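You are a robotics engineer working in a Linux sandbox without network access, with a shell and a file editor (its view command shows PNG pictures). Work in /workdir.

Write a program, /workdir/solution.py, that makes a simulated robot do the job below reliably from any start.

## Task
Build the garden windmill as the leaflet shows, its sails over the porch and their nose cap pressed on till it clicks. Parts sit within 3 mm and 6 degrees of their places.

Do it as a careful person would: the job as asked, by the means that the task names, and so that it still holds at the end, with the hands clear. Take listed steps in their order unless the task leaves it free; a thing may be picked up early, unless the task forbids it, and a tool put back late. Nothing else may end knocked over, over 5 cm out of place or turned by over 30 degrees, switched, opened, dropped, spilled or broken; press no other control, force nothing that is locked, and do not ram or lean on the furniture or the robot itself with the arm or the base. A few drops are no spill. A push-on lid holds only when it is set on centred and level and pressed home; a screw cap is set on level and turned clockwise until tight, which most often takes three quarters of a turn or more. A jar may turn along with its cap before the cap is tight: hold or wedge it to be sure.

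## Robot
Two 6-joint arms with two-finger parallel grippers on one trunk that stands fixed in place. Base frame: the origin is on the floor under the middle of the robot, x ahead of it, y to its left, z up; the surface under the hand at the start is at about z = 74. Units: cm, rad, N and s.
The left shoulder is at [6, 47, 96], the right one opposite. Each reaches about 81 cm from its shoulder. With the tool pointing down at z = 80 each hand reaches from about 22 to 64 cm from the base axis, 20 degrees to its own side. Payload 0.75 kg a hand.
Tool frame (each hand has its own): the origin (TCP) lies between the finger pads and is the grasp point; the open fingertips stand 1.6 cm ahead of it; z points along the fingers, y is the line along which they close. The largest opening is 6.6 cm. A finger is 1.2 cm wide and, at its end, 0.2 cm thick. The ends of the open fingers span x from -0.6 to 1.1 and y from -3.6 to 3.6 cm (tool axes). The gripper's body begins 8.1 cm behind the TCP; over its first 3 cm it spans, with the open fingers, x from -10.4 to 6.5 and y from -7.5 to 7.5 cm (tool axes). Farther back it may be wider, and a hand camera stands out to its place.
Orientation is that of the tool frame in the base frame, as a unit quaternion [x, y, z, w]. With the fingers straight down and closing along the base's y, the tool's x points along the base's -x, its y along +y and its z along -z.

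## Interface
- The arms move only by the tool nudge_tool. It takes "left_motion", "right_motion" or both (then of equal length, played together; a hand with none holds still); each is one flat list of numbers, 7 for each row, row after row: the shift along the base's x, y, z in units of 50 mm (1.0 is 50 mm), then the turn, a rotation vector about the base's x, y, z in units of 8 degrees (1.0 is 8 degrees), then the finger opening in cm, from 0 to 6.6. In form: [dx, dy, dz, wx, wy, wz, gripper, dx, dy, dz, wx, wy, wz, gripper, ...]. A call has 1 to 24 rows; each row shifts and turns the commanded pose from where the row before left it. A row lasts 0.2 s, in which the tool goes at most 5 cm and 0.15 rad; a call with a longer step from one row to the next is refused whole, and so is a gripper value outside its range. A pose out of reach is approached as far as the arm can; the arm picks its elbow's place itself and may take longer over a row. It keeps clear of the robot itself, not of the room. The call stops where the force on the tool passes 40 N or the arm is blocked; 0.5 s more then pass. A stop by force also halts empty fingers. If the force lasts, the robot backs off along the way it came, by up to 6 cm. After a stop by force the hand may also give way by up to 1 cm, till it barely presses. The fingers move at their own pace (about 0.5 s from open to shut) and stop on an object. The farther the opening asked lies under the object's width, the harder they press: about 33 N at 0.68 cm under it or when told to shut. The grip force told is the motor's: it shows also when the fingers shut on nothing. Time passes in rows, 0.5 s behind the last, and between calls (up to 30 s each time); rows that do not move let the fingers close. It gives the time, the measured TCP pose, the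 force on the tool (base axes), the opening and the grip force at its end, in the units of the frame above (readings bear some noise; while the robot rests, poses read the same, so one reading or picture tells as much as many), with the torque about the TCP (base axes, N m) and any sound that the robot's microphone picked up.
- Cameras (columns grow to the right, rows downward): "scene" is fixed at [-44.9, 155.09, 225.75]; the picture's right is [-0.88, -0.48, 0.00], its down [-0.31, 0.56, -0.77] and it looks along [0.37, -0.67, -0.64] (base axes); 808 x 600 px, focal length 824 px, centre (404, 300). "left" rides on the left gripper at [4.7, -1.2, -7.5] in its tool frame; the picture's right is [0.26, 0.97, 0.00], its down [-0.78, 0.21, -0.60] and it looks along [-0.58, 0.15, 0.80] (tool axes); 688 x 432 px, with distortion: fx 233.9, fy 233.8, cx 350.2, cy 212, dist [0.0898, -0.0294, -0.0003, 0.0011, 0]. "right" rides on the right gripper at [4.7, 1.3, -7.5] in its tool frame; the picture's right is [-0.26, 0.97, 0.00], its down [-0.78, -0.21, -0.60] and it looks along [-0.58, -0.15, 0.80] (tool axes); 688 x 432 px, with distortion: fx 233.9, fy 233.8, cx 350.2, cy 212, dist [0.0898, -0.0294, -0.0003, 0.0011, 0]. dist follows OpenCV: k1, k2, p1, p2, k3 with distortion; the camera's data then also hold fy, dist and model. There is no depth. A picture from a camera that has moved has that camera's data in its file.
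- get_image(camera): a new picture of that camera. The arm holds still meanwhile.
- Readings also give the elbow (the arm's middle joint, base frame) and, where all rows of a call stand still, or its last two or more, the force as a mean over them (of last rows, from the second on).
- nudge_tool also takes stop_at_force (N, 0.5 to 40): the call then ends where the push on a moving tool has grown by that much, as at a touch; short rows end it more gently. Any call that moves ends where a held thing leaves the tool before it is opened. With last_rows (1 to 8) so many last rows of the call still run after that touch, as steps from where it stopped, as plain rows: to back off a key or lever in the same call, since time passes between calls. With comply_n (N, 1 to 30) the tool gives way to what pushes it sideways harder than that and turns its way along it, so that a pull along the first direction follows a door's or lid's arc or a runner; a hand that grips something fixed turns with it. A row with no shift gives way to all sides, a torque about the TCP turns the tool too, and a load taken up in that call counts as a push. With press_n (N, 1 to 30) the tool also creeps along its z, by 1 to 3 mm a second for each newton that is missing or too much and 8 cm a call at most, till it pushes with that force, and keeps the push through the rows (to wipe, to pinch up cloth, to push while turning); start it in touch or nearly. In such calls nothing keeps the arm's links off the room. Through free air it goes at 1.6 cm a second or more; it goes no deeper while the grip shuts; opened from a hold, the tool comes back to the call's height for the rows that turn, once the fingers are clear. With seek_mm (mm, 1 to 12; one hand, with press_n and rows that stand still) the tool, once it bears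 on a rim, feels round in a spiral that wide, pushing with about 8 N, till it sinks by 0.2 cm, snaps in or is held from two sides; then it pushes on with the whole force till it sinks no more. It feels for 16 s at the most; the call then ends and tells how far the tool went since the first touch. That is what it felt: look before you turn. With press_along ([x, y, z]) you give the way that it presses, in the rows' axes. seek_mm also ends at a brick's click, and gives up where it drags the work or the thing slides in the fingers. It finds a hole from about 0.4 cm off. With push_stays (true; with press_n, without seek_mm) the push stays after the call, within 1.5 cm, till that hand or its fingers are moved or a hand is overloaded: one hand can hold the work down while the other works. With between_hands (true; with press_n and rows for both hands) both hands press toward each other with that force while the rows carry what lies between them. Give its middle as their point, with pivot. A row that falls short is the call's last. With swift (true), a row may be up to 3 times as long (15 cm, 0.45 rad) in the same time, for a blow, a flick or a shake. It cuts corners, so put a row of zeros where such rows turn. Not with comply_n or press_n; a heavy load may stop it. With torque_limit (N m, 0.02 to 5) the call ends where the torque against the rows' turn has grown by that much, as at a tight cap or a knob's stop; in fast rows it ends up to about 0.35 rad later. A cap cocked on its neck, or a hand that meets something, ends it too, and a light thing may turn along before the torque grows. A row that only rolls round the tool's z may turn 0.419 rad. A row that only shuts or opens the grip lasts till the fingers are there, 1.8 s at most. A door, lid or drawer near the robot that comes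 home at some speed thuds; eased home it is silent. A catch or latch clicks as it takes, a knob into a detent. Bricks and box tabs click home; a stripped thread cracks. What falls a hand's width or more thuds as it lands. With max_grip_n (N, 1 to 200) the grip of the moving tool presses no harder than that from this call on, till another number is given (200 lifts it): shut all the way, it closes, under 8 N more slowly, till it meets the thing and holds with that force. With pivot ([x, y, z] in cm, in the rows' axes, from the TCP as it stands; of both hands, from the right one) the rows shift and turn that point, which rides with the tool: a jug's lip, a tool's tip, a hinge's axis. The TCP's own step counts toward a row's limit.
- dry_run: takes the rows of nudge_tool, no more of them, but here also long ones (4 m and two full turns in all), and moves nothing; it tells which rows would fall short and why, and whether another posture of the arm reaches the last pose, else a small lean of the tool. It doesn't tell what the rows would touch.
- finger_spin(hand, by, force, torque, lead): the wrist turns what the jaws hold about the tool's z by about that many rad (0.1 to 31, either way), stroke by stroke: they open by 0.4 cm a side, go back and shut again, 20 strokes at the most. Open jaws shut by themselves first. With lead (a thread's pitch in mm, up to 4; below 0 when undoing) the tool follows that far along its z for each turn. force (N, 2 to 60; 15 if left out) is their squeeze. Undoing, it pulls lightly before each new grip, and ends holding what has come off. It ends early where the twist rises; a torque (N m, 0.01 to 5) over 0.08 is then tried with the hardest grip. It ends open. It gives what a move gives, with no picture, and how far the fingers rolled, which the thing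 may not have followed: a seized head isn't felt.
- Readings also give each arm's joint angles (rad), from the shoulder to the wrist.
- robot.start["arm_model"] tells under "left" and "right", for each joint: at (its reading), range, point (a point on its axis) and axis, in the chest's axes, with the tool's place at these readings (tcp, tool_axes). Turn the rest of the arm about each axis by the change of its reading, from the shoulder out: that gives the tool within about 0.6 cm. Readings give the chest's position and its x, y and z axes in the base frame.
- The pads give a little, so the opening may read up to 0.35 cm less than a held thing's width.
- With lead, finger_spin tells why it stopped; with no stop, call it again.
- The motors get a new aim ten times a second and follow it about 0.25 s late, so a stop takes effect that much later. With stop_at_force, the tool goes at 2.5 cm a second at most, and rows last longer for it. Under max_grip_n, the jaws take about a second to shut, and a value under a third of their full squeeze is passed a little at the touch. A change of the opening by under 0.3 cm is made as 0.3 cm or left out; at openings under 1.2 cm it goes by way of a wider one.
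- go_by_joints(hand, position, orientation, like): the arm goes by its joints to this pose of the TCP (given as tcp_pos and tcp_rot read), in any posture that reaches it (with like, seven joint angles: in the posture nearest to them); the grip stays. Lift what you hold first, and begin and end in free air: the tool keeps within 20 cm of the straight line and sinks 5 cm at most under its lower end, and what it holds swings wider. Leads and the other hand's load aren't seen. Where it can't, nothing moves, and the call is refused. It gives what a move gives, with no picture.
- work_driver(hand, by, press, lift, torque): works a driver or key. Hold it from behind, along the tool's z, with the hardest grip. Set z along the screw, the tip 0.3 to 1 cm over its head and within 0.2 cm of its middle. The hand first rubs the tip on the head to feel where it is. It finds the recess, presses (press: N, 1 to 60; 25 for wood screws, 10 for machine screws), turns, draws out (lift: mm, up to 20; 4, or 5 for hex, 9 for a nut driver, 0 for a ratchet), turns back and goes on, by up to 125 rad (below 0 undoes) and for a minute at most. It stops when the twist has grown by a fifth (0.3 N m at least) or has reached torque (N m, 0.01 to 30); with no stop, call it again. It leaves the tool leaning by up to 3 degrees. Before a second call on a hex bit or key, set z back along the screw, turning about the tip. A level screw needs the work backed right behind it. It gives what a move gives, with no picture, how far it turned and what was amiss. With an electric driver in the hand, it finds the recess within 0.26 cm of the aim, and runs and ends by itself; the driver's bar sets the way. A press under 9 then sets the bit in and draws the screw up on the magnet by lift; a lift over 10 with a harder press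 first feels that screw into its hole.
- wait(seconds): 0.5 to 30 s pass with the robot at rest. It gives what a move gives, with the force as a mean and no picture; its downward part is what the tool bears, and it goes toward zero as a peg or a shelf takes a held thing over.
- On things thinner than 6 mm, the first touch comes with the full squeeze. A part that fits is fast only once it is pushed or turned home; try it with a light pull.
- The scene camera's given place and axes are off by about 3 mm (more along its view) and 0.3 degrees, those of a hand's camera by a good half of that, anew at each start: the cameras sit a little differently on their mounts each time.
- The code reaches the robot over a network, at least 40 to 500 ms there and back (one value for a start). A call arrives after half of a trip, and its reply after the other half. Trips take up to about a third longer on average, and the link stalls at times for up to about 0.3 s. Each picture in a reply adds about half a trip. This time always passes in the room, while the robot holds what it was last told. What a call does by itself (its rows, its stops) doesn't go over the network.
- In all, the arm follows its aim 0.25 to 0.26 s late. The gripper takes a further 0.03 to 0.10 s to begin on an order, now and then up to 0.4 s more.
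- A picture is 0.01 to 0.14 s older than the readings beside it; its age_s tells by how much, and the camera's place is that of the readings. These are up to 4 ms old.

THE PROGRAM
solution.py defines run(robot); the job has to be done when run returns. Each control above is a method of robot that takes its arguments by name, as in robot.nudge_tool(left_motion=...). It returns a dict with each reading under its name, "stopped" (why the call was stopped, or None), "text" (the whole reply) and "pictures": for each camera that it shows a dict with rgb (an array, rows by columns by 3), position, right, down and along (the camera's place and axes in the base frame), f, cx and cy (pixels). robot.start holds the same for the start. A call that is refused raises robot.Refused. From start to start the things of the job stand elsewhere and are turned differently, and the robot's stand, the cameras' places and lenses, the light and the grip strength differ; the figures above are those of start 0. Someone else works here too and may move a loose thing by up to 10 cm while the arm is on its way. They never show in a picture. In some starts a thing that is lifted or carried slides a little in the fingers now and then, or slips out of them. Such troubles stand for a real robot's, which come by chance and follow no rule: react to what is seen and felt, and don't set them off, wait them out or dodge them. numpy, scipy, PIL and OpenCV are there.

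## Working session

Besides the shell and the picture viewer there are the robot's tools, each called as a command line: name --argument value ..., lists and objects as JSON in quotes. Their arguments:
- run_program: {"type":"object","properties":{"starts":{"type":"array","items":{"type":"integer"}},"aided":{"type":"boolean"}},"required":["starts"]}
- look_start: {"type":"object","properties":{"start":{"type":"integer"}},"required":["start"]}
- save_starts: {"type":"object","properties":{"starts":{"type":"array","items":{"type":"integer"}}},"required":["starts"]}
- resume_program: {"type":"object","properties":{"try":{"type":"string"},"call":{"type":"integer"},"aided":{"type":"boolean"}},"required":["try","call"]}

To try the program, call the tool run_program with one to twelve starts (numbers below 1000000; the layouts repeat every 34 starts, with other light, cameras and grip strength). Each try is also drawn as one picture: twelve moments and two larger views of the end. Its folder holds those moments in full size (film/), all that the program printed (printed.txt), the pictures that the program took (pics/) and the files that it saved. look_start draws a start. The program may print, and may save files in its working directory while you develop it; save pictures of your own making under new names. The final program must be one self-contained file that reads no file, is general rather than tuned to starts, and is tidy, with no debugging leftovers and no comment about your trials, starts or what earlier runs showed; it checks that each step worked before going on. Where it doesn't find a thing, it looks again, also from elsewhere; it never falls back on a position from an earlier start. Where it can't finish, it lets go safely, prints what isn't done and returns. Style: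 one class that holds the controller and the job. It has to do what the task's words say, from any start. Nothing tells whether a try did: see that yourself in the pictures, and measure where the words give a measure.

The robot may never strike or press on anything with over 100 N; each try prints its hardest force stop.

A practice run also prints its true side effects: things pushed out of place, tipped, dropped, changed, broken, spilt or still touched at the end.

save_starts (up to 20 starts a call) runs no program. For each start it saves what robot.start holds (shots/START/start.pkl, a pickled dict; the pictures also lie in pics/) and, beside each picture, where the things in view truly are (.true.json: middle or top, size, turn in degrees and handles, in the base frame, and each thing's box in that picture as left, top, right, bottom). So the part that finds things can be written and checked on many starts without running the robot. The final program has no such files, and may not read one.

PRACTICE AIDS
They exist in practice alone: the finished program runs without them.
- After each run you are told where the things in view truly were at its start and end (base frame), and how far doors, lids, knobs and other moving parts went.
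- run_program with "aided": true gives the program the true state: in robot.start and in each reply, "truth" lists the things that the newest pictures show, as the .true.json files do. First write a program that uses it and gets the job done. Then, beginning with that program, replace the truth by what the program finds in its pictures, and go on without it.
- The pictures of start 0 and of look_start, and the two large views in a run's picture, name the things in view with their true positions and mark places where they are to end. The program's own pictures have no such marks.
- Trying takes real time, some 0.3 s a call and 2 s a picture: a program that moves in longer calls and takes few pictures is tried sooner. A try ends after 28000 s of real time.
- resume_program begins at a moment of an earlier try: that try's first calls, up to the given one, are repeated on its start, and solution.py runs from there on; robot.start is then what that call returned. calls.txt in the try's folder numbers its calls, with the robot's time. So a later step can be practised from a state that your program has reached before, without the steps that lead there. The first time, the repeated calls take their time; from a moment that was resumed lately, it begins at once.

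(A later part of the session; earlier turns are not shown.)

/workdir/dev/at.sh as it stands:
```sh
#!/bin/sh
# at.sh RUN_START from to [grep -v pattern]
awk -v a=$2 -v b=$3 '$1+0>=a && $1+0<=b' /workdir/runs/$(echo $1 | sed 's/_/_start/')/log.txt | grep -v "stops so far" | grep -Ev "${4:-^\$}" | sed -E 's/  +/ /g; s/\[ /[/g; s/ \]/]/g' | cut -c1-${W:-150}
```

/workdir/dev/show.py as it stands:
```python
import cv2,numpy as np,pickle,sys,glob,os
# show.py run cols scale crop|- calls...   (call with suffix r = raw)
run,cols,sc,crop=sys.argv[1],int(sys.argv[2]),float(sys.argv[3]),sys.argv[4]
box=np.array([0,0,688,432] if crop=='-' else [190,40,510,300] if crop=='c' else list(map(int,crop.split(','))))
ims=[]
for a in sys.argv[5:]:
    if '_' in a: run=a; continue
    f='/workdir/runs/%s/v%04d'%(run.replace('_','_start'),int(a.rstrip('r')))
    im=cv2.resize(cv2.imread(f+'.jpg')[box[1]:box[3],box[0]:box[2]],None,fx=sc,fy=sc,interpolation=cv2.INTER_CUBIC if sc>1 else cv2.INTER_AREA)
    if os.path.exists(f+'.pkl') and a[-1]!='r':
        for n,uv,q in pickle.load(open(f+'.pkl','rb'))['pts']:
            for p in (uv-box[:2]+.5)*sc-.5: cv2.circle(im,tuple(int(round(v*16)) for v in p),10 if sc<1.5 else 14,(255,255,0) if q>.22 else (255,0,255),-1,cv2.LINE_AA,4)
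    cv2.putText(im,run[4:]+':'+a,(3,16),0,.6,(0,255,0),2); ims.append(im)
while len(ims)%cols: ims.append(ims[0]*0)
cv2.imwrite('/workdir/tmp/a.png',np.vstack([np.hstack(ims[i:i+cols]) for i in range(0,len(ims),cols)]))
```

run_program --starts '[118,119,122,123,124,125,126,132,135,136,143,155]'

```text
start 118: the program ran to its end; ended at 1218 s after 912 calls; force stops 0; side effects: none; picture: runs/048_start118/film.png
truly, at the start (base frame, cm): windmill foot middle [49.8, -6.5, 77.6], turned 172.0 degrees; porch middle [31.7, 3.0, 75.9], turned -151.0 degrees; stage deck middle [63.1, 11.9, 75.6], turned -109.0 degrees; white railing middle [35.5, 17.4, 76.6], turned -104.0 degrees; white railing middle [33.8, 10.6, 76.6], turned -104.0 degrees; white railing middle [38.8, 16.6, 76.6], turned -104.0 degrees; white railing middle [37.1, 9.8, 76.6], turned -104.0 degrees; white railing middle [42.1, 15.8, 76.6], turned -104.0 degrees; white railing middle [40.4, 9.0, 76.6], turned -104.0 degrees; white railing middle [45.4, 15.0, 76.6], turned -104.0 degrees; white railing middle [43.7, 8.2, 76.6], turned -104.0 degrees; large thatched storey middle [74.3, 35.0, 76.9], turned -66.0 degrees; medium thatched storey middle [50.6, 35.9, 76.8], turned 3.0 degrees; small thatched storey middle [39.0, 30.4, 76.7], turned -100.0 degrees; green cap floor middle [34.1, -14.6, 75.3], turned -110.0 degrees; windshaft middle [31.8, -44.0, 80.0], turned -99.0 degrees
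truly, at the end (base frame, cm): windmill foot middle [36.4, -7.2, 77.6], turned -120.0 degrees; porch middle [31.4, -4.3, 77.3], turned -120.0 degrees; stage deck middle [36.3, -7.2, 81.4], turned -31.0 degrees; white railing middle [29.7, -3.3, 82.2], turned 60.0 degrees; white railing middle [28.9, -9.1, 82.2], turned 104.0 degrees; white railing middle [42.9, -11.1, 82.2], turned -121.0 degrees; white railing middle [43.8, -5.3, 82.2], turned -75.0 degrees; white railing middle [40.3, -0.6, 82.2], turned -31.0 degrees; white railing middle [34.4, 0.3, 82.2], turned 15.0 degrees; large thatched storey middle [36.3, -7.2, 84.5], turned -120.0 degrees; medium thatched storey middle [50.6, 35.9, 76.8], turned 3.0 degrees; small thatched storey middle [39.0, 30.4, 76.7], turned -100.0 degrees; green cap floor middle [30.7, -23.3, 75.3], turned -108.0 degrees; windshaft middle [31.8, -44.0, 80.0], turned -99.0 degrees; cap roof middle [29.3, -34.0, 76.0], turned -22.0 degrees; cream sail pair middle [42.1, -33.0, 74.6], turned -101.0 degrees
Not done: large, medium, small, floor, shaft, roof, cream, red, nose, finial.

start 119: the program ran to its end; ended at 1074 s after 711 calls; force stops 0; side effects: none; picture: runs/048_start119/film.png
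truly, at the start (base frame, cm): windmill foot middle [58.9, -8.4, 77.6], turned 58.0 degrees; porch middle [32.5, -22.8, 75.9], turned -154.0 degrees; stage deck middle [60.3, 15.4, 75.6], turned -93.0 degrees; white railing middle [32.8, 19.5, 76.6], turned -93.0 degrees; white railing middle [32.5, 12.5, 76.6], turned -93.0 degrees; white railing middle [36.2, 19.3, 76.6], turned -93.0 degrees; white railing middle [35.9, 12.3, 76.6], turned -93.0 degrees; white railing middle [39.6, 19.1, 76.6], turned -93.0 degrees; white railing middle [39.3, 12.2, 76.6], turned -93.0 degrees; white railing middle [43.0, 19.0, 76.6], turned -93.0 degrees; white railing middle [42.7, 12.0, 76.6], turned -93.0 degrees; large thatched storey middle [52.5, 42.4, 76.9], turned -91.0 degrees; medium thatched storey middle [47.4, 31.6, 76.8], turned -89.0 degrees; small thatched storey middle [33.6, 33.6, 76.7], turned -33.0 degrees; green cap floor middle [36.1, -10.9, 75.3], turned -2.0 degrees; windshaft middle [37.4, -47.6, 80.0], turned -106.0 degrees
truly, at the end (base frame, cm): windmill foot middle [36.9, -1.0, 77.6], turned 0.0 degrees; stage deck middle [36.9, -1.0, 81.4], turned 178.0 degrees; white railing middle [31.3, -6.3, 82.2], turned 133.0 degrees; white railing middle [29.2, -0.8, 82.2], turned -92.0 degrees; white railing middle [31.7, 4.6, 82.2], turned 43.0 degrees; white railing middle [37.2, 6.6, 82.2], turned 178.0 degrees; white railing middle [42.5, 4.2, 82.2], turned 133.0 degrees; white railing middle [44.6, -1.3, 82.2], turned -92.0 degrees; white railing middle [42.2, -6.6, 82.2], turned 43.0 degrees; large thatched storey middle [36.9, -1.0, 84.5], turned -91.0 degrees; medium thatched storey middle [36.9, -1.0, 88.8], turned 90.0 degrees; small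 thatched storey middle [33.6, 33.6, 76.7], turned -33.0 degrees; green cap floor middle [53.4, -54.9, 75.3], turned -96.0 degrees; windshaft middle [37.4, -47.6, 80.0], turned -106.0 degrees; cap roof middle [31.0, -32.7, 76.0], turned -166.0 degrees; cream sail pair middle [46.6, -32.5, 74.6], turned -92.0 degrees
Not done: medium, small, floor, shaft, roof, cream, red, nose, finial.

start 122: the program ran to its end; ended at 1290 s after 737 calls; force stops 0; side effects: none; picture: runs/048_start122/film.png
truly, at the start (base frame, cm): windmill foot middle [46.1, -1.0, 77.6], turned 22.0 degrees; porch middle [32.8, 6.1, 75.9], turned -133.0 degrees; stage deck middle [48.8, 20.3, 75.6], turned -99.0 degrees; white railing middle [21.7, 21.8, 76.6], turned -76.0 degrees; white railing middle [23.3, 15.0, 76.6], turned -76.0 degrees; white railing middle [25.0, 22.6, 76.6], turned -76.0 degrees; white railing middle [26.7, 15.8, 76.6], turned -76.0 degrees; white railing middle [28.3, 23.4, 76.6], turned -76.0 degrees; white railing middle [30.0, 16.6, 76.6], turned -76.0 degrees; white railing middle [31.6, 24.2, 76.6], turned -76.0 degrees; white railing middle [33.3, 17.4, 76.6], turned -76.0 degrees; large thatched storey middle [55.7, 38.9, 76.9], turned -26.0 degrees; medium thatched storey middle [39.5, 51.1, 76.8], turned 27.0 degrees; small thatched storey middle [40.6, 36.0, 76.7], turned 54.0 degrees; green cap floor middle [29.8, -12.5, 75.3], turned -65.0 degrees; windshaft middle [34.8, -36.9, 80.0], turned -73.0 degrees
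truly, at the end (base frame, cm): windmill foot middle [31.0, -0.7, 77.6], turned 20.0 degrees; stage deck middle [30.9, -0.7, 81.4], turned 19.0 degrees; white railing middle [27.5, -7.6, 82.2], turned -26.0 degrees; white railing middle [23.6, -3.2, 82.2], turned -71.0 degrees; white railing middle [24.1, 2.7, 82.2], turned 64.0 degrees; white railing middle [28.5, 6.6, 82.2], turned -161.0 degrees; white railing middle [34.3, 6.2, 82.2], turned -26.0 degrees; white railing middle [38.2, 1.8, 82.2], turned -71.0 degrees; white railing middle [37.8, -4.1, 82.2], turned 64.0 degrees; white railing middle [33.4, -8.0, 82.2], turned 19.0 degrees; large thatched storey middle [30.9, -0.7, 84.5], turned 19.0 degrees; medium thatched storey middle [30.9, -0.7, 88.8], turned -161.0 degrees; small thatched storey middle [40.6, 36.0, 76.7], turned 54.0 degrees; green cap floor middle [38.8, -51.3, 75.3], turned -130.0 degrees; windshaft middle [34.8, -36.9, 80.0], turned -73.0 degrees; cap roof middle [34.3, -27.5, 76.0], turned -174.0 degrees
Not done: medium, small, floor, shaft, roof, cream, red, nose, finial.

start 123: the program ran to its end; ended at 1526 s after 960 calls; force stops 0; side effects: none; picture: runs/048_start123/film.png
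truly, at the start (base frame, cm): windmill foot middle [55.3, -6.5, 77.6], turned -94.0 degrees; porch middle [44.6, 5.9, 75.9], turned 40.0 degrees; stage deck middle [59.7, 19.9, 75.6], turned -148.0 degrees; white railing middle [26.6, 13.4, 76.6], turned -92.0 degrees; white railing middle [26.3, 6.4, 76.6], turned -92.0 degrees; white railing middle [30.0, 13.3, 76.6], turned -92.0 degrees; white railing middle [29.7, 6.3, 76.6], turned -92.0 degrees; white railing middle [33.4, 13.1, 76.6], turned -92.0 degrees; white railing middle [33.1, 6.1, 76.6], turned -92.0 degrees; white railing middle [36.8, 13.0, 76.6], turned -92.0 degrees; white railing middle [36.5, 6.0, 76.6], turned -92.0 degrees; large thatched storey middle [55.8, 38.1, 76.9], turned -74.0 degrees; medium thatched storey middle [33.1, 26.3, 76.8], turned -83.0 degrees; small thatched storey middle [36.3, 43.0, 76.7], turned 66.0 degrees; green cap floor middle [30.5, -25.0, 75.3], turned 111.0 degrees; windshaft middle [38.2, -39.9, 80.0], turned -80.0 degrees
truly, at the end (base frame, cm): windmill foot middle [39.9, -9.8, 77.6], turned 17.0 degrees; stage deck middle [39.9, -9.8, 81.4], turned -163.0 degrees; white railing middle [36.4, -16.7, 82.2], turned 152.0 degrees; white railing middle [32.6, -12.2, 82.2], turned 107.0 degrees; white railing middle [33.1, -6.2, 82.2], turned 62.0 degrees; white railing middle [37.7, -2.5, 82.2], turned -163.0 degrees; white railing middle [43.6, -3.1, 82.2], turned 152.0 degrees; white railing middle [47.3, -7.6, 82.2], turned -73.0 degrees; white railing middle [46.7, -13.5, 82.2], turned -118.0 degrees; white railing middle [42.2, -17.2, 82.2], turned 17.0 degrees; large thatched storey middle [40.0, -9.9, 84.5], turned -73.0 degrees; medium thatched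 storey middle [40.0, -9.8, 88.8], turned 107.0 degrees; small thatched storey middle [40.0, -9.9, 92.9], turned -73.0 degrees; green cap floor middle [40.0, -9.8, 95.5], turned 17.0 degrees; cap roof middle [40.1, -10.1, 98.4], turned 16.0 degrees; cream sail pair middle [47.9, -33.1, 74.6], turned 93.0 degrees
Not done: roof, cream, red, nose, finial.

start 124: the program ran to its end; ended at 1143 s after 830 calls; force stops 0; side effects: none; picture: runs/048_start124/film.png
truly, at the start (base frame, cm): windmill foot middle [60.6, -8.5, 77.6], turned -81.0 degrees; porch middle [43.2, -16.2, 75.9], turned -154.0 degrees; stage deck middle [70.5, 13.2, 75.6], turned -104.0 degrees; white railing middle [39.1, 17.0, 76.6], turned -102.0 degrees; white railing middle [37.6, 10.2, 76.6], turned -102.0 degrees; white railing middle [42.4, 16.3, 76.6], turned -102.0 degrees; white railing middle [40.9, 9.4, 76.6], turned -102.0 degrees; white railing middle [45.7, 15.5, 76.6], turned -102.0 degrees; white railing middle [44.2, 8.7, 76.6], turned -102.0 degrees; white railing middle [49.0, 14.8, 76.6], turned -102.0 degrees; white railing middle [47.5, 8.0, 76.6], turned -102.0 degrees; large thatched storey middle [75.5, 28.5, 76.9], turned 154.0 degrees; medium thatched storey middle [61.0, 34.1, 76.8], turned -172.0 degrees; small thatched storey middle [45.8, 26.5, 76.7], turned 51.0 degrees; green cap floor middle [33.8, -17.2, 75.3], turned 168.0 degrees; windshaft middle [31.2, -46.4, 80.0], turned -107.0 degrees
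truly, at the end (base frame, cm): windmill foot middle [38.8, -6.9, 77.6], turned -5.0 degrees; stage deck middle [38.8, -6.9, 81.4], turned 174.0 degrees; white railing middle [38.0, -14.5, 82.2], turned 174.0 degrees; white railing middle [43.6, -12.8, 82.2], turned -141.0 degrees; white railing middle [46.4, -7.7, 82.2], turned -96.0 degrees; white railing middle [44.8, -2.1, 82.2], turned -51.0 degrees; white railing middle [39.3, -0.5, 81.4], turned -2.0 degrees; white railing middle [33.9, -0.9, 82.2], turned -141.0 degrees; white railing middle [31.2, -6.1, 82.2], turned -96.0 degrees; white railing middle [32.8, -11.7, 82.2], turned -51.0 degrees; large thatched storey middle [75.5, 28.5, 76.9], turned 154.0 degrees; medium thatched storey middle [61.0, 34.1, 76.8], turned -172.0 degrees; small thatched storey middle [45.8, 26.5, 76.7], turned 51.0 degrees; green cap floor middle [33.8, -22.7, 75.3], turned -106.0 degrees; windshaft middle [31.2, -46.4, 80.0], turned -107.0 degrees; cap roof middle [33.8, -32.6, 76.0], turned -111.0 degrees
Not done: railing 5, large, medium, small, floor, shaft, roof, cream, red, nose, finial.

start 125: the program ran to its end; ended at 1198 s after 867 calls; force stops 0; side effects: none; picture: runs/048_start125/film.png
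truly, at the start (base frame, cm): windmill foot middle [41.7, -1.7, 77.6], turned 160.0 degrees; porch middle [21.8, -25.7, 75.9], turned 11.0 degrees; stage deck middle [47.5, 23.6, 75.6], turned -90.0 degrees; white railing middle [24.4, 21.8, 76.6], turned -79.0 degrees; white railing middle [25.7, 14.9, 76.6], turned -79.0 degrees; white railing middle [27.8, 22.4, 76.6], turned -79.0 degrees; white railing middle [29.1, 15.5, 76.6], turned -79.0 degrees; white railing middle [31.1, 23.0, 76.6], turned -79.0 degrees; white railing middle [32.4, 16.1, 76.6], turned -79.0 degrees; white railing middle [34.5, 23.7, 76.6], turned -79.0 degrees; white railing middle [35.8, 16.8, 76.6], turned -79.0 degrees; large thatched storey middle [49.6, 46.0, 76.9], turned 27.0 degrees; medium thatched storey middle [32.8, 48.8, 76.8], turned 14.0 degrees; small thatched storey middle [27.7, 34.3, 76.7], turned 7.0 degrees; green cap floor middle [29.8, -17.1, 75.3], turned -82.0 degrees; windshaft middle [30.5, -39.9, 80.0], turned -77.0 degrees
truly, at the end (base frame, cm): windmill foot middle [30.4, 2.3, 77.6], turned 0.0 degrees; porch middle [30.4, -3.4, 77.3], turned 0.0 degrees; stage deck middle [38.3, -1.8, 79.5], turned 93.0 degrees; white railing middle [33.9, -8.2, 80.2], turned 143.0 degrees; white railing middle [32.7, -3.7, 81.6], turned -86.0 degrees; white railing middle [34.1, 1.6, 82.6], turned -128.0 degrees; white railing middle [38.2, 5.0, 82.8], turned 12.0 degrees; white railing middle [43.4, 4.1, 80.2], turned -38.0 degrees; white railing middle [46.0, -0.6, 77.7], turned 97.0 degrees; white railing middle [39.1, -9.4, 77.4], turned -168.0 degrees; large thatched storey middle [39.6, -2.8, 82.2], turned -168.0 degrees; medium thatched storey middle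 [41.3, -4.1, 85.9], turned -168.0 degrees; small thatched storey middle [43.0, -5.4, 89.4], turned -168.0 degrees; green cap floor middle [29.8, -17.1, 75.3], turned -82.0 degrees; windshaft middle [30.5, -39.9, 80.0], turned -77.0 degrees; cap roof middle [32.3, -31.0, 76.0], turned 88.0 degrees
Not done: small, floor, shaft, roof, cream, red, nose, finial.

start 126: the program ran to its end; ended at 1322 s after 799 calls; force stops 0; side effects: none; picture: runs/048_start126/film.png
truly, at the start (base frame, cm): windmill foot middle [61.5, -12.1, 77.6], turned 106.0 degrees; porch middle [38.8, -15.5, 75.9], turned -87.0 degrees; stage deck middle [57.4, 6.7, 75.6], turned 13.0 degrees; white railing middle [28.1, 1.0, 76.6], turned -84.0 degrees; white railing middle [28.8, -5.9, 76.6], turned -84.0 degrees; white railing middle [31.4, 1.4, 76.6], turned -84.0 degrees; white railing middle [32.2, -5.5, 76.6], turned -84.0 degrees; white railing middle [34.8, 1.8, 76.6], turned -84.0 degrees; white railing middle [35.6, -5.2, 76.6], turned -84.0 degrees; white railing middle [38.2, 2.2, 76.6], turned -84.0 degrees; white railing middle [39.0, -4.8, 76.6], turned -84.0 degrees; large thatched storey middle [60.0, 28.4, 76.9], turned -71.0 degrees; medium thatched storey middle [38.3, 24.9, 76.8], turned -148.0 degrees; small thatched storey middle [36.3, 13.4, 76.7], turned 94.0 degrees; green cap floor middle [48.6, -16.9, 75.3], turned 26.0 degrees; windshaft middle [45.5, -59.5, 80.0], turned -97.0 degrees
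truly, at the end (base frame, cm): windmill foot middle [35.7, -19.4, 77.6], turned 0.0 degrees; stage deck middle [35.7, -19.4, 81.4], turned -1.0 degrees; white railing middle [35.6, -27.1, 82.2], turned -1.0 degrees; white railing middle [41.0, -25.0, 82.2], turned -136.0 degrees; white railing middle [43.4, -19.5, 82.2], turned -91.0 degrees; white railing middle [41.3, -14.0, 82.2], turned -46.0 degrees; white railing middle [35.9, -11.7, 82.2], turned 179.0 degrees; white railing middle [30.4, -13.9, 82.2], turned 44.0 degrees; white railing middle [28.0, -19.3, 82.2], turned 89.0 degrees; white railing middle [30.2, -24.8, 82.2], turned -46.0 degrees; large thatched storey middle [35.7, -19.4, 84.5], turned 179.0 degrees; medium thatched storey middle [35.7, -19.4, 88.8], turned 89.0 degrees; small thatched storey middle [35.8, -19.4, 92.9], turned 89.0 degrees; green cap floor middle [60.3, -54.0, 75.3], turned -47.0 degrees; windshaft middle [45.5, -59.5, 80.0], turned -97.0 degrees; cap roof middle [36.2, -36.4, 76.0], turned 104.0 degrees
Not done: small, floor, shaft, roof, cream, red, nose, finial.

start 132: the program ran to its end; ended at 1481 s after 974 calls; force stops 0; side effects: none; picture: runs/048_start132/film.png
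truly, at the start (base frame, cm): windmill foot middle [46.6, -9.2, 77.6], turned -103.0 degrees; porch middle [47.7, -24.6, 75.9], turned -41.0 degrees; stage deck middle [58.7, 11.6, 75.6], turned -109.0 degrees; white railing middle [35.0, 16.5, 76.6], turned -100.0 degrees; white railing middle [33.8, 9.6, 76.6], turned -100.0 degrees; white railing middle [38.4, 15.9, 76.6], turned -100.0 degrees; white railing middle [37.1, 9.0, 76.6], turned -100.0 degrees; white railing middle [41.7, 15.3, 76.6], turned -100.0 degrees; white railing middle [40.5, 8.4, 76.6], turned -100.0 degrees; white railing middle [45.1, 14.7, 76.6], turned -100.0 degrees; white railing middle [43.8, 7.8, 76.6], turned -100.0 degrees; large thatched storey middle [71.6, 31.3, 76.9], turned 83.0 degrees; medium thatched storey middle [45.8, 35.2, 76.8], turned 75.0 degrees; small thatched storey middle [39.3, 26.0, 76.7], turned -87.0 degrees; green cap floor middle [26.0, -12.4, 75.3], turned -102.0 degrees; windshaft middle [38.9, -55.4, 80.0], turned -105.0 degrees
truly, at the end (base frame, cm): windmill foot middle [33.8, -7.2, 77.6], turned -1.0 degrees; stage deck middle [33.8, -7.2, 81.4], turned 179.0 degrees; white railing middle [28.3, -12.6, 82.2], turned 134.0 degrees; white railing middle [26.1, -7.0, 82.2], turned 89.0 degrees; white railing middle [28.4, -1.6, 82.2], turned 44.0 degrees; white railing middle [39.3, -1.9, 82.2], turned -46.0 degrees; white railing middle [41.5, -7.4, 82.2], turned -92.0 degrees; white railing middle [39.1, -12.8, 82.2], turned -136.0 degrees; large thatched storey middle [33.8, -7.2, 84.5], turned -1.0 degrees; medium thatched storey middle [33.8, -7.1, 88.8], turned -91.0 degrees; small thatched storey middle [33.8, -7.2, 92.9], turned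 89.0 degrees; green cap floor middle [33.8, -7.0, 95.5], turned -1.0 degrees; windshaft middle [38.9, -55.4, 80.0], turned -105.0 degrees; cap roof middle [22.7, -33.6, 76.0], turned -137.0 degrees; cream sail pair middle [37.3, -35.8, 74.6], turned -105.0 degrees; red sail pair middle [59.8, -40.5, 74.6], turned -120.0 degrees
Not done: floor, shaft, roof, cream, red, nose, finial.

start 135: the program ran to its end; ended at 1097 s after 850 calls; force stops 0; side effects: none; picture: runs/048_start135/film.png
truly, at the start (base frame, cm): windmill foot middle [48.9, -1.4, 77.6], turned -71.0 degrees; porch middle [31.1, -1.9, 75.9], turned 40.0 degrees; stage deck middle [55.5, 20.1, 75.6], turned -171.0 degrees; white railing middle [23.5, 19.0, 76.6], turned -89.0 degrees; white railing middle [23.7, 12.0, 76.6], turned -89.0 degrees; white railing middle [26.9, 19.1, 76.6], turned -89.0 degrees; white railing middle [27.1, 12.1, 76.6], turned -89.0 degrees; white railing middle [30.3, 19.1, 76.6], turned -89.0 degrees; white railing middle [30.5, 12.1, 76.6], turned -89.0 degrees; white railing middle [33.7, 19.2, 76.6], turned -89.0 degrees; white railing middle [33.9, 12.2, 76.6], turned -89.0 degrees; large thatched storey middle [48.4, 40.5, 76.9], turned 39.0 degrees; medium thatched storey middle [36.2, 35.9, 76.8], turned -71.0 degrees; small thatched storey middle [25.0, 38.8, 76.7], turned 95.0 degrees; green cap floor middle [34.9, -20.0, 75.3], turned -169.0 degrees; windshaft middle [42.6, -43.7, 80.0], turned -48.0 degrees
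truly, at the end (base frame, cm): windmill foot middle [38.5, -3.8, 77.6], turned 18.0 degrees; stage deck middle [38.4, -3.7, 81.4], turned 108.0 degrees; white railing middle [40.9, -11.0, 82.2], turned -161.0 degrees; white railing middle [45.3, -7.2, 82.2], turned -117.0 degrees; white railing middle [45.7, -1.4, 82.2], turned 108.0 degrees; white railing middle [41.8, 3.2, 82.2], turned -27.0 degrees; white railing middle [36.0, 3.6, 82.2], turned -162.0 degrees; white railing middle [31.5, -0.3, 82.2], turned 63.0 degrees; white railing middle [31.1, -6.2, 82.2], turned 109.0 degrees; white railing middle [35.0, -10.7, 82.2], turned 153.0 degrees; large thatched storey middle [38.4, -3.7, 84.5], turned 108.0 degrees; medium thatched storey middle [38.4, -3.7, 88.8], turned 108.0 degrees; small thatched storey middle [38.4, -3.8, 92.9], turned -72.0 degrees; green cap floor middle [38.4, -3.7, 95.5], turned 19.0 degrees; windshaft middle [39.2, -6.1, 96.8], turned 18.0 degrees; cap roof middle [37.6, -3.3, 99.0], turned 20.0 degrees
Not done: roof, cream, red, nose, finial.

start 136: the program ran to its end; ended at 1892 s after 1218 calls; force stops 0; side effects: none; picture: runs/048_start136/film.png
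truly, at the start (base frame, cm): windmill foot middle [47.8, -4.8, 77.6], turned -94.0 degrees; porch middle [58.6, 7.4, 75.9], turned -173.0 degrees; stage deck middle [51.1, 18.5, 75.6], turned -86.0 degrees; white railing middle [28.9, 18.7, 76.6], turned -89.0 degrees; white railing middle [29.1, 11.7, 76.6], turned -89.0 degrees; white railing middle [32.3, 18.8, 76.6], turned -89.0 degrees; white railing middle [32.5, 11.8, 76.6], turned -89.0 degrees; white railing middle [35.7, 18.9, 76.6], turned -89.0 degrees; white railing middle [35.9, 11.9, 76.6], turned -89.0 degrees; white railing middle [39.1, 19.0, 76.6], turned -89.0 degrees; white railing middle [39.3, 12.0, 76.6], turned -89.0 degrees; large thatched storey middle [59.3, 39.0, 76.9], turned -27.0 degrees; medium thatched storey middle [46.0, 34.9, 76.8], turned 79.0 degrees; small thatched storey middle [30.8, 38.8, 76.7], turned -144.0 degrees; green cap floor middle [30.9, -6.6, 75.3], turned 108.0 degrees; windshaft middle [37.3, -43.5, 80.0], turned -79.0 degrees
truly, at the end (base frame, cm): windmill foot middle [33.4, -4.2, 77.6], turned -1.0 degrees; porch middle [33.3, -9.9, 77.3], turned -1.0 degrees; stage deck middle [33.4, -4.2, 81.4], turned 178.0 degrees; white railing middle [27.8, -9.4, 82.2], turned 133.0 degrees; white railing middle [25.7, -3.9, 82.2], turned -92.0 degrees; white railing middle [28.2, 1.5, 82.2], turned 43.0 degrees; white railing middle [33.7, 3.5, 82.2], turned 178.0 degrees; white railing middle [39.1, 1.0, 82.2], turned 133.0 degrees; white railing middle [41.1, -4.5, 82.2], turned 88.0 degrees; white railing middle [38.6, -9.8, 82.2], turned 43.0 degrees; white railing middle [33.2, -11.8, 82.2], turned 178.0 degrees; large thatched storey middle [33.4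, -4.1, 84.5], turned -92.0 degrees; medium thatched storey middle [33.5, -4.1, 88.8], turned -92.0 degrees; small thatched storey middle [33.4, -4.1, 92.9], turned -2.0 degrees; green cap floor middle [33.4, -4.0, 95.5], turned -2.0 degrees; cap roof middle [33.4, -4.1, 98.0], turned -2.0 degrees
The windmill is built and its nose cap has clicked.

start 143: the program ran to its end; ended at 1117 s after 788 calls; force stops 0; side effects: none; picture: runs/048_start143/film.png
truly, at the start (base frame, cm): windmill foot middle [48.5, 3.7, 77.6], turned -75.0 degrees; porch middle [24.2, 0.1, 75.9], turned 155.0 degrees; stage deck middle [46.7, 28.3, 75.6], turned -4.0 degrees; white railing middle [23.5, 31.2, 76.6], turned -96.0 degrees; white railing middle [22.8, 24.2, 76.6], turned -96.0 degrees; white railing middle [26.9, 30.8, 76.6], turned -96.0 degrees; white railing middle [26.2, 23.8, 76.6], turned -96.0 degrees; white railing middle [30.3, 30.4, 76.6], turned -96.0 degrees; white railing middle [29.5, 23.4, 76.6], turned -96.0 degrees; white railing middle [33.7, 30.0, 76.6], turned -96.0 degrees; white railing middle [32.9, 23.1, 76.6], turned -96.0 degrees; large thatched storey middle [58.3, 53.3, 76.9], turned -148.0 degrees; medium thatched storey middle [41.4, 44.1, 76.8], turned -83.0 degrees; small thatched storey middle [29.7, 48.0, 76.7], turned 121.0 degrees; green cap floor middle [33.7, -6.3, 75.3], turned -136.0 degrees; windshaft middle [34.1, -40.0, 80.0], turned -113.0 degrees
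truly, at the end (base frame, cm): windmill foot middle [36.8, 8.2, 77.6], turned -58.0 degrees; stage deck middle [36.8, 8.2, 81.4], turned -147.0 degrees; white railing middle [29.3, 9.8, 82.2], turned -102.0 degrees; white railing middle [32.7, 14.7, 82.2], turned 33.0 degrees; white railing middle [38.5, 15.7, 82.2], turned -12.0 degrees; white railing middle [43.3, 12.4, 82.2], turned 123.0 degrees; white railing middle [44.3, 6.5, 82.2], turned 78.0 degrees; white railing middle [41.0, 1.7, 82.2], turned -147.0 degrees; white railing middle [35.2, 0.6, 82.2], turned 168.0 degrees; white railing middle [30.4, 4.0, 82.2], turned 123.0 degrees; large thatched storey middle [36.8, 8.2, 84.5], turned 122.0 degrees; medium thatched storey middle [36.8, 8.1, 88.8], turned 122.0 degrees; small thatched storey middle [36.8, 8.1, 92.9], turned 32.0 degrees; green cap floor middle [36.9, 8.2, 95.5], turned -57.0 degrees; windshaft middle [34.7, 6.7, 96.8], turned -57.0 degrees; cap roof middle [37.9, 8.4, 99.0], turned -65.0 degrees
Not done: roof, cream, red, nose, finial.

start 155: the program ran to its end; ended at 1443 s after 890 calls; force stops 0; side effects: none; picture: runs/048_start155/film.png
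truly, at the start (base frame, cm): windmill foot middle [43.0, 8.5, 77.6], turned 62.0 degrees; porch middle [37.6, 26.8, 75.9], turned 110.0 degrees; stage deck middle [49.5, 31.0, 75.6], turned -76.0 degrees; white railing middle [22.1, 29.8, 76.6], turned -78.0 degrees; white railing middle [23.6, 23.0, 76.6], turned -78.0 degrees; white railing middle [25.5, 30.5, 76.6], turned -78.0 degrees; white railing middle [26.9, 23.7, 76.6], turned -78.0 degrees; white railing middle [28.8, 31.2, 76.6], turned -78.0 degrees; white railing middle [30.2, 24.4, 76.6], turned -78.0 degrees; white railing middle [32.1, 32.0, 76.6], turned -78.0 degrees; white railing middle [33.6, 25.1, 76.6], turned -78.0 degrees; large thatched storey middle [52.5, 48.6, 76.9], turned 57.0 degrees; medium thatched storey middle [35.3, 50.7, 76.8], turned 164.0 degrees; small thatched storey middle [22.7, 48.8, 76.7], turned -30.0 degrees; green cap floor middle [57.0, -33.5, 75.3], turned 88.0 degrees; windshaft middle [40.2, -26.9, 80.0], turned -100.0 degrees
truly, at the end (base frame, cm): windmill foot middle [33.5, 5.9, 77.6], turned 4.0 degrees; stage deck middle [33.4, 6.0, 81.4], turned 3.0 degrees; white railing middle [28.4, 0.2, 82.2], turned 138.0 degrees; white railing middle [25.7, 5.5, 82.2], turned -87.0 degrees; white railing middle [27.7, 11.1, 82.2], turned -131.0 degrees; white railing middle [32.9, 13.7, 82.2], turned 4.0 degrees; white railing middle [38.5, 11.8, 82.2], turned -41.0 degrees; white railing middle [41.1, 6.4, 82.2], turned 94.0 degrees; white railing middle [39.2, 0.8, 82.2], turned 48.0 degrees; white railing middle [33.9, -1.7, 82.2], turned -177.0 degrees; large thatched storey middle [33.4, 5.9, 84.5], turned 3.0 degrees; medium thatched storey middle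 [33.4, 6.0, 88.8], turned -87.0 degrees; small thatched storey middle [33.5, 6.0, 92.9], turned -177.0 degrees; green cap floor middle [33.8, 5.1, 96.6], turned 2.0 degrees; windshaft middle [40.2, -26.9, 80.0], turned -100.0 degrees; cap roof middle [41.7, -39.5, 76.0], turned 28.0 degrees
Not done: floor, shaft, roof, cream, red, nose, finial.
```

```bash
cd /workdir; for s in 118 119 122 123 124 125 126 132 135 136 143 155; do echo "## $s"; grep -E "DROP|TROUBLE" runs/048_start$s/log.txt | grep -v "forced drop" | sed -E "s/TROUBLE Trouble with the //; s/'//g; s/advance, <genexpr>, //" | cut -c1-150 | head -7; done
```

```text
## 118
68 foot: the floor is not where it was. [place_foot, set_aside, carry, take, reach_for]
255 DROP deck hover [36.31 -6.61 81.36] 1.00
777 DROP large above [36.44 -7.13 83.91] 1.00
819 large: the large is nowhere to be seen. []
856 large: the large is nowhere to be seen. []
893 large: the large is nowhere to be seen. []
911 large: no hand can take the large to its place. [advance]
## 119
690 DROP medium hover [36.81 -1.52 87.84] 1.00
710 medium: no hand can take the medium to its place. [advance]
710 medium: no hand can take the medium to its place. [advance]
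710 medium: no hand can take the medium to its place. [advance]
710 medium: no hand can take the medium to its place. [advance]
## 122
209 deck: the move was cut short (stopped in row 7 (left hand): the held thing left the tool; the commanded pose is now the measured one). [carry, del
644 large: the move was cut short (stopped in row 7 (left hand): the held thing left the tool; the commanded pose is now the measured one). [carry, de
710 DROP medium hover [31.07 -0.76 87.91] 1.00
736 medium: no hand can take the medium to its place. [advance]
736 medium: no hand can take the medium to its place. [advance]
736 medium: no hand can take the medium to its place. [advance]
736 medium: no hand can take the medium to its place. [advance]
## 123
212 deck: the move was cut short (stopped in row 9 (left hand): the held thing left the tool; the commanded pose is now the measured one). [carry, del
667 DROP medium hover [39.23 -9.3  87.69] 1.00
840 DROP roof hover [39.14 -9.92 97.99] 1.00
864 roof: the roof is not where it was. [carry, take, reach_for]
884 roof: the roof is not where it was. [carry, take, reach_for]
919 roof: the roof is nowhere to be seen. []
959 roof: no hand can take the roof to its place. [advance]
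## 124
278 DROP deck hover [38.93 -6.95 81.58] 1.00
787 railing 5: the move was cut short (stopped in row 1 (left hand): the held thing left the tool; the commanded pose is now the measured one). [carry
828 railing 5: no hand can take the railing 5 to its place. [advance]
828 railing 5: no hand can take the railing 5 to its place. [advance]
828 railing 5: no hand can take the railing 5 to its place. [advance]
828 railing 5: no hand can take the railing 5 to its place. [advance]
## 125
339 DROP deck hover [30.17  2.11 81.45] 1.00
735 large: the move was cut short (stopped in row 8 (left hand): the held thing left the tool; the commanded pose is now the measured one). [carry, de
843 DROP small hover [30.4   2.23 92.11] 1.00
863 small: the left hand has met something. [look_around, travel, follow, follow, drive, drive, check_move]
866 small: no hand can take the small to its place. [advance]
866 small: no hand can take the small to its place. [advance]
866 small: no hand can take the small to its place. [advance]
## 126
70 DROP floor way [ 60.41 -54.02  79.85] 1.00
744 DROP small hover [ 35.75 -18.93  92.05] 1.00
785 small: the small is nowhere to be seen. []
798 small: no hand can take the small to its place. [advance]
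798 small: no hand can take the small to its place. [advance]
798 small: no hand can take the small to its place. [advance]
## 132
162 deck: the deck is not where it was. [carry, take, reach_for]
812 DROP floor above [33.1  -7.01 96.68] 1.00
856 floor: the floor is nowhere to be seen. []
895 floor: the floor is nowhere to be seen. []
934 floor: the floor is nowhere to be seen. []
972 floor: the floor is nowhere to be seen. []
## 135
185 porch: the foot is not where it was. [carry, deliver, watch]
795 DROP roof hover [38.14 -4.48 97.98] 1.00
849 roof: no hand can take the roof to its place. [advance]
849 roof: no hand can take the roof to its place. [advance]
849 roof: no hand can take the roof to its place. [advance]
849 roof: no hand can take the roof to its place. [advance]
## 136
## 143
611 DROP small hover [36.46  7.96 92.26] 1.00
769 DROP roof above [36.49  7.77 98.83] 1.00
787 roof: no hand can take the roof to its place. [advance]
787 roof: no hand can take the roof to its place. [advance]
787 roof: no hand can take the roof to its place. [advance]
787 roof: no hand can take the roof to its place. [advance]
## 155
157 DROP deck above [33.35  5.16 82.18] 1.00
615 medium: the move was cut short (stopped in row 9 (left hand): the held thing left the tool; the commanded pose is now the measured one). [carry, d
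720 DROP floor hover [33.4   4.87 96.03] 1.00
767 floor: the floor is nowhere to be seen. []
806 floor: the floor is nowhere to be seen. []
848 floor: the floor is nowhere to be seen. []
888 floor: the floor is nowhere to be seen. []
```

```bash
cd /workdir && (W=200 dev/at.sh 048_119 688 711; echo; W=200 dev/at.sh 048_118 777 800; echo;  W=200 dev/at.sh 048_132 812 835; echo; W=200 dev/at.sh 048_124 770 812) | cut -c1-170
```

```text
688 upset medium 0.30 [-0.03 -0.2 -0.23 -0.03 0.01 -0.] 39.89
688 look left dec:42 lar:34 rai3:46 rai8:59 rai7:57 cre:65 roo:74 rai4:49 med:43
690 DROP medium hover [36.81 -1.52 87.84] 1.00
691 TROUBLE Trouble with the medium: forced drop. ['advance', '<genexpr>', 'carry', 'deliver', 'insert', 'hover', 'spill']
698 look right dec:39 foo:28 lar:35 rac:31 cre:57 red:60 rai1:82 rai6:43 rai2:47 rai5:47 rai8:80 rai3:42 rai7:39 med:6
700 look right dec:34 lar:29 cre:54 rac:51 roo:41 rai1:41 rai5:42 rai4:36 rai2:49 rai8:85 med:5
700 review medium -2
708 cand pale [51.32 12.97 74.] -110.62 -0.04 0.00 1.00
708 cand pale [37.22 -6.71 74.] -12.77 0.21 0.00 1.00
708 cand pale [54.66 18.09 74.] -140.19 -0.00 0.00 1.00
708 cand pale [31.89 1.2 74.] 122.96 0.09 0.00 1.00
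708 cand pale [39.07 14.11 74.] 1.03 0.00 0.00 1.00
708 cand pale [44.69 2.93 74.] 166.69 0.00 0.00 1.00
708 cand pale [32.33 3.9 74.] 133.44 0.07 0.00 1.00
708 cand pale [38.93 11.38 74.] 78.29 0.00 0.00 1.00
708 cand pale [31.93 1. 74.] 121.82 0.09 0.00 1.00
708 cand pale [43.5 -0.8 74.] 129.67 0.00 0.00 1.00
708 cand pale [37.24 -2.89 73.43] -30.09 0.108971655 0.00 0.36
708 cand pale [37.49 -2.73 73.52] -32.24 0.10853943 0.00 0.42
708 cand pale [36.4 -2.8 73.75] -60.31 0.11620001 0.00 0.32
708 cand pale [36.39 -2.86 73.7] -58.14 0.11693394 0.00 0.30
708 cand pale [36.39 -2.85 73.88] -61.45 0.11673819 0.00 0.33
708 cand pale [35.3 -4.48 78.34] -75.21 0.11130204 0.43 0.37
708 cand pale [36.45 -2.7 73.63] -61.89 0.11676365 0.00 0.34
708 cand pale [33.71 -4.71 77.4] -43.56 0.110392235 0.06 0.01
708 cand pale [34.58 -5.46 79.] -50.04 0.112219125 0.11 0.17
708 cand pale [37.45 -2.75 73.4] -30.81 0.10916084 0.00 0.39
708 facing medium [0. 12.48]
710 facing medium [0.31 0.]
710 ===== medium cpu 130
710 TROUBLE Trouble with the medium: no hand can take the medium to its place. ['advance']
710 ===== medium cpu 132
710 TROUBLE Trouble with the medium: no hand can take the medium to its place. ['advance']
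710 ===== medium cpu 134
710 TROUBLE Trouble with the medium: no hand can take the medium to its place. ['advance']
710 ===== medium cpu 135
710 TROUBLE Trouble with the medium: no hand can take the medium to its place. ['advance']
711 NOTE Not done: medium, small, floor, shaft, roof, cream, red, nose, finial. []
711 ===== end cpu 137

777 DROP large above [36.44 -7.13 83.91] 1.00
778 TROUBLE Trouble with the large: forced drop. ['advance', '<genexpr>', 'carry', 'deliver', 'insert', 'hover', 'spill']
786 look right dec:31 foo:33 flo:56 rac:39 roo:66 rai3:66 rai8:46 rai7:49 rai4:34 rai2:76 rai6:66 rai5:42 blo:62 fin:47 lar:6
788 look right dec:29 flo:52 cre:55 roo:63 rai3:40 rai7:43 rai6:48 rai4:35 rai2:49 rai8:51 lar:7
788 review large -2
795 cand pale [34.46 -1.86 74.] -4.28 0.00 0.00 1.00
795 cand pale [32.45 -20.2 74.] -13.59 -0.04 0.00 1.00
795 cand pale [30.45 -9.66 74.] -179.19 0.02 0.00 1.00
795 cand pale [40.33 -0.44 74.] 23.75 0.02 0.00 1.00
795 cand pale [41.9 -14.87 74.] -154.32 0.02 0.00 1.00
795 cand pale [30.27 -9.28 74.] -165.20 0.02 0.00 1.00
795 cand pale [40.31 0.15 74.] 67.48 0.02 0.00 1.00
795 cand pale [48.75 11.2 74.] -150.95 0.00 0.00 1.00
795 cand pale [39.41 12.53 74.] 165.30 0.00 0.00 1.00
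795 cand pale [37.68 12.41 74.] 39.87 0.00 0.00 1.00
795 cand pale [35.02 -9.53 82.03] 58.91 0.010267285 0.23 0.85
795 cand pale [35.54 -11.79 73.86] 169.26 -0.016817141 0.00 0.94
795 cand pale [36.01 -9.96 80.09] -84.02 0.012530585 0.18 0.91
795 cand pale [35.03 -9.56 82.] 58.67 0.006573871 0.00 0.85
795 cand pale [38.41 4.84 90.98] -129.55 -0.022840759 0.00 0.26
795 cand pale [37.87 3.49 89.83] -141.90 -0.0139644155 0.00 0.72
795 cand pale [36.09 -9.56 80.61] -80.78 0.014677054 0.15 0.94
795 cand pale [36.86 1.01 87.03] -45.14 -0.011562192 0.00 0.15
795 cand pale [39.73 -12.09 97.69] -139.50 0.0 0.00 0.17
795 cand pale [35.9 -9.58 81.35] 105.07 0.0030593101 0.00 0.93

812 DROP floor above [33.1 -7.01 96.68] 1.00
813 TROUBLE Trouble with the floor: forced drop. ['advance', '<genexpr>', 'carry', 'deliver', 'insert', 'hover', 'spill']
821 look right dec:26 lar:42 rac:23 rai7:51 rai3:48 rai6:59 rai4:55 rai2:56 rai8:54 flo:8
823 look right rac:39 dec:26 sma:15 med:15 lar:22 rai5:29 rai8:44 rai4:42 flo:5
823 review floor -2
832 cand green [16.1 -23.37 74.] -29.68 0.01 0.00 1.00
832 cand green [29.94 -5.08 74.] -67.70 0.00 0.00 1.00
832 cand green [28.43 -9.26 74.] 14.18 0.00 0.00 1.00
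832 cand green [30.28 -10.9 74.] -3.51 0.06 0.00 1.00
832 cand green [30.03 -9.21 74.] -86.21 0.00 0.00 1.00
832 cand green [34.89 -10.95 74.] 114.78 0.02 0.00 1.00
832 cand green [31.11 -11.56 74.] -108.39 0.02 0.00 1.00
832 cand green [9.42 -11.52 74.] -94.85 0.05 0.06 1.00
832 cand green [14.24 -10.75 74.] -77.82 -0.04 0.00 1.00
832 cand green [8.39 -18.46 74.] -93.59 0.10 0.11 1.00
832 cand green [34.91 -1.54 93.78] 51.04 0.02694524 0.10 0.83
832 cand green [34.5 -3.34 93.57] 61.88 0.027918035 0.08 0.89
832 cand green [33.62 -2.17 93.41] 80.94 0.022530101 0.04 0.93
832 cand green [35.93 -3.99 94.92] 49.65 0.024742687 0.10 0.85
832 cand green [33.14 -1.77 93.27] 86.61 0.023570897 0.06 0.91
832 cand green [35.18 -2.6 94.21] 54.03 0.025929637 0.09 0.85
832 cand green [35.91 -7.27 96.74] 97.17 0.021411134 0.06 0.85
832 cand green [35.48 -1.4 92.8] 45.41 0.028963171 0.13 0.90
832 cand green [33.67 -2.9 93.06] 92.71 0.023293076 0.08 0.97
832 cand green [35.55 -1.2 92.89] 44.43 0.030005395 0.13 0.86

772 look left dec:57 foo:37 flo:61 rai1:44 roo:26 rai8:48 rai3:57 red:47 rac:37 rai4:37
773 look right dec:51 foo:47 rac:36 rai1:54 cre:85 flo:45 rai2:45 rai4:49 rai3:57 rai5:15 rai8:44
773 left railing 4 True [-0.05 0.08 -0.02 0.02 0.01 -0.]
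773 ===== railing 5 cpu 172
773 plan railing 5 to deck skew 0.00 left 0.21 0.50 0.17
776 look left sma:64 med:74 nos:69 rac:62 rai5:53
780 look left rac:59 sma:66 rai5:33 nos:64
780 at grip [0.04 0.11 0.01 -0. 0. -0.]
783 look left rac:64 rai5:62
783 held 0.38 [-0.06 -0. -0.01 -0.13 -0. -0.01]
786 look left dec:59 foo:48 rac:57 rai3:51 rai4:71 rai5:9 flo:41 rai1:45 rai2:45 sma:77 roo:68
787 NOTE stopped in row 1 (left hand): the held thing left the tool; the commanded pose is now the measured one
787 TROUBLE Trouble with the railing 5: the move was cut short (stopped in row 1 (left hand): the held thing left the tool; the commanded pose is now the measured one). [
795 look left dec:43 foo:41 cre:58 rai6:46 rai4:43 rai3:31 flo:47 rai8:40 roo:34 rai1:53 rai2:42 rai5:8
797 look left dec:48 foo:34 rac:50 rai2:51 rai3:47 rai1:49 sma:75 rai4:50 rai6:60 flo:36 rai8:58 rai7:43 cre:38 rai5:6
797 review railing 5 -2
804 cand white [28.75 -2.28 74.] 68.09 0.07 0.20 1.00
804 cand white [26.02 -12.96 74.] 79.62 0.06 0.23 1.00
804 cand white [33.15 16.18 74.] 54.36 -0.01 0.00 1.00
804 cand white [23.74 -15.02 74.] 175.78 0.09 0.17 1.00
804 cand white [30.45 6.04 74.] 79.35 0.03 0.22 1.00
804 cand white [35.63 0.18 74.] 175.59 0.00 0.00 1.00
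804 cand white [32.24 12.64 74.] 80.93 0.05 0.14 1.00
804 cand white [32.28 12.65 74.] 81.13 0.05 0.13 1.00
804 cand white [35.2 25.79 74.] 79.10 0.05 0.11 1.00
804 cand white [34.99 24.67 74.] -102.24 0.03 0.09 1.00
804 cand white [30.06 4.2 80.68] 22.31 0.087672204 0.11 0.79
804 cand white [31.44 6.04 78.51] 77.33 0.12981233 0.13 0.39
804 cand white [31.17 5.71 75.51] 82.87 0.14097571 0.17 0.64
804 cand white [30.79 4.59 74.37] 75.34 0.14863046 0.17 0.68
804 cand white [30.44 6.54 76.46] -54.60 0.13707988 0.11 0.61
804 cand white [32.01 3.8 91.9] -47.77 0.08331112 0.09 0.54
804 cand white [31.65 6.48 78.89] 69.65 0.13769361 0.31 0.69
804 cand white [31.52 5.22 80.51] 84.49 0.12154151 0.18 0.68
804 cand white [31.78 6.12 78.49] -88.96 0.14440775 0.17 0.15
804 cand white [30.94 6.01 75.88] 49.77 0.13558666 0.12 0.59
```

```bash
cd /workdir && (W=200 dev/at.sh 048_125 843 866 cand; echo; W=200 dev/at.sh 048_135 795 850 cand; echo;  W=200 dev/at.sh 048_143 769 788 cand) | cut -c1-150 | grep -v "=====" | uniq; cd dev; python show.py 048_125 4 0.6 - 851 853 856 858 860 862 && cp ../tmp/a.png ../tmp/b.png;  python show.py 048_143 4 0.6 - 777 779 782 784 && python -c "
import cv2,numpy as np
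a,b=cv2.imread('../tmp/a.png'),cv2.imread('../tmp/b.png'); cv2.imwrite('../tmp/a.png',np.vstack([b,a]))"
```

```text
843 DROP small hover [30.4 2.23 92.11] 1.00
844 TROUBLE Trouble with the small: forced drop. ['advance', '<genexpr>', 'carry', 'deliver', 'insert', 'hover', 'spill']
851 look left dec:35 foo:35 med:23 lar:62 roo:75 rac:49 flo:63 rai2:46 rai5:46 rai6:44 rai3:47 rai7:71 rai8:87 nos:63 rai1:49 sma:9
853 look left foo:36 dec:39 lar:55 med:17 rac:51 flo:36 rai3:52 rai6:68 rai5:83 rai4:31 rai2:43 rai7:42 rai8:44 sma:11
853 review small -2
862 facing small [25.56 0.]
863 TROUBLE Trouble with the small: the left hand has met something. ['look_around', 'travel', 'follow', 'follow', 'drive', 'drive', 'check_move']
866 facing small [139.32 0.]
866 TROUBLE Trouble with the small: no hand can take the small to its place. ['advance']

795 DROP roof hover [38.14 -4.48 97.98] 1.00
796 TROUBLE Trouble with the roof: forced drop. ['advance', '<genexpr>', 'carry', 'deliver', 'insert', 'hover', 'spill']
802 upset roof 0.30 [-0.24 -0.1 -0.02 0. 0. 0.02] 10.06
802 look right dec:20 sha:84 cre:65 rac:47 rai4:50 rai3:60 rai7:78 rai2:37 fin:42 roo:30
804 look right dec:32 flo:29 foo:24 sma:25 med:33 lar:51 cre:48 rai8:47 rai1:47 rai4:29 rai7:70 roo:5
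806 look right dec:41 flo:42 sma:35 med:51 lar:67 rac:53 rai6:46 rai5:39 rai7:81 roo:7
806 review roof -1
837 facing roof [5.57 0.]
841 facing roof [82.97 0.]
845 facing roof [0. 80.79]
849 facing roof [0. 79.8]
849 TROUBLE Trouble with the roof: no hand can take the roof to its place. ['advance']
850 NOTE Not done: roof, cream, red, nose, finial. []

769 DROP roof above [36.49 7.77 98.83] 1.00
770 TROUBLE Trouble with the roof: forced drop. ['advance', '<genexpr>', 'carry', 'deliver', 'insert', 'hover', 'spill']
776 look left dec:28 rac:37 foo:42 flo:63 sha:78 lar:51 med:23 rai7:56 rai3:56 rai6:47 rai2:46 rai8:43 roo:13
778 look left dec:21 foo:22 rac:54 lar:0 med:0 rai7:39 rai3:79 rai4:6 rai8:41 rai6:31 roo:8
778 review roof -2
787 facing roof [0. 32.27]
787 TROUBLE Trouble with the roof: no hand can take the roof to its place. ['advance']
788 NOTE Not done: roof, cream, red, nose, finial. [][ WARN:0@0.035] global loadsave.cpp:275 findDecoder imread_('/workdir/runs/048_start125/v0858.jpg'): can't open/read file: check file path/integrity
Traceback (most recent call last):
  File "/workdir/dev/show.py", line 9, in <module>
    im=cv2.resize(cv2.imread(f+'.jpg')[box[1]:box[3],box[0]:box[2]],None,fx=sc,fy=sc,interpolation=cv2.INTER_CUBIC if sc>1 else cv2.INTER_AREA)
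                  ~~~~~~~~~~~~~~~~~~~~^^^^^^^^^^^^^^^^^^^^^^^^^^^^^
TypeError: 'NoneType' object is not subscriptable
[ WARN:0@0.006] global loadsave.cpp:275 findDecoder imread_('/workdir/runs/048_start143/v0777.jpg'): can't open/read file: check file path/integrity
Traceback (most recent call last):
  File "/workdir/dev/show.py", line 9, in <module>
    im=cv2.resize(cv2.imread(f+'.jpg')[box[1]:box[3],box[0]:box[2]],None,fx=sc,fy=sc,interpolation=cv2.INTER_CUBIC if sc>1 else cv2.INTER_AREA)
                  ~~~~~~~~~~~~~~~~~~~~^^^^^^^^^^^^^^^^^^^^^^^^^^^^^
TypeError: 'NoneType' object is not subscriptable
```

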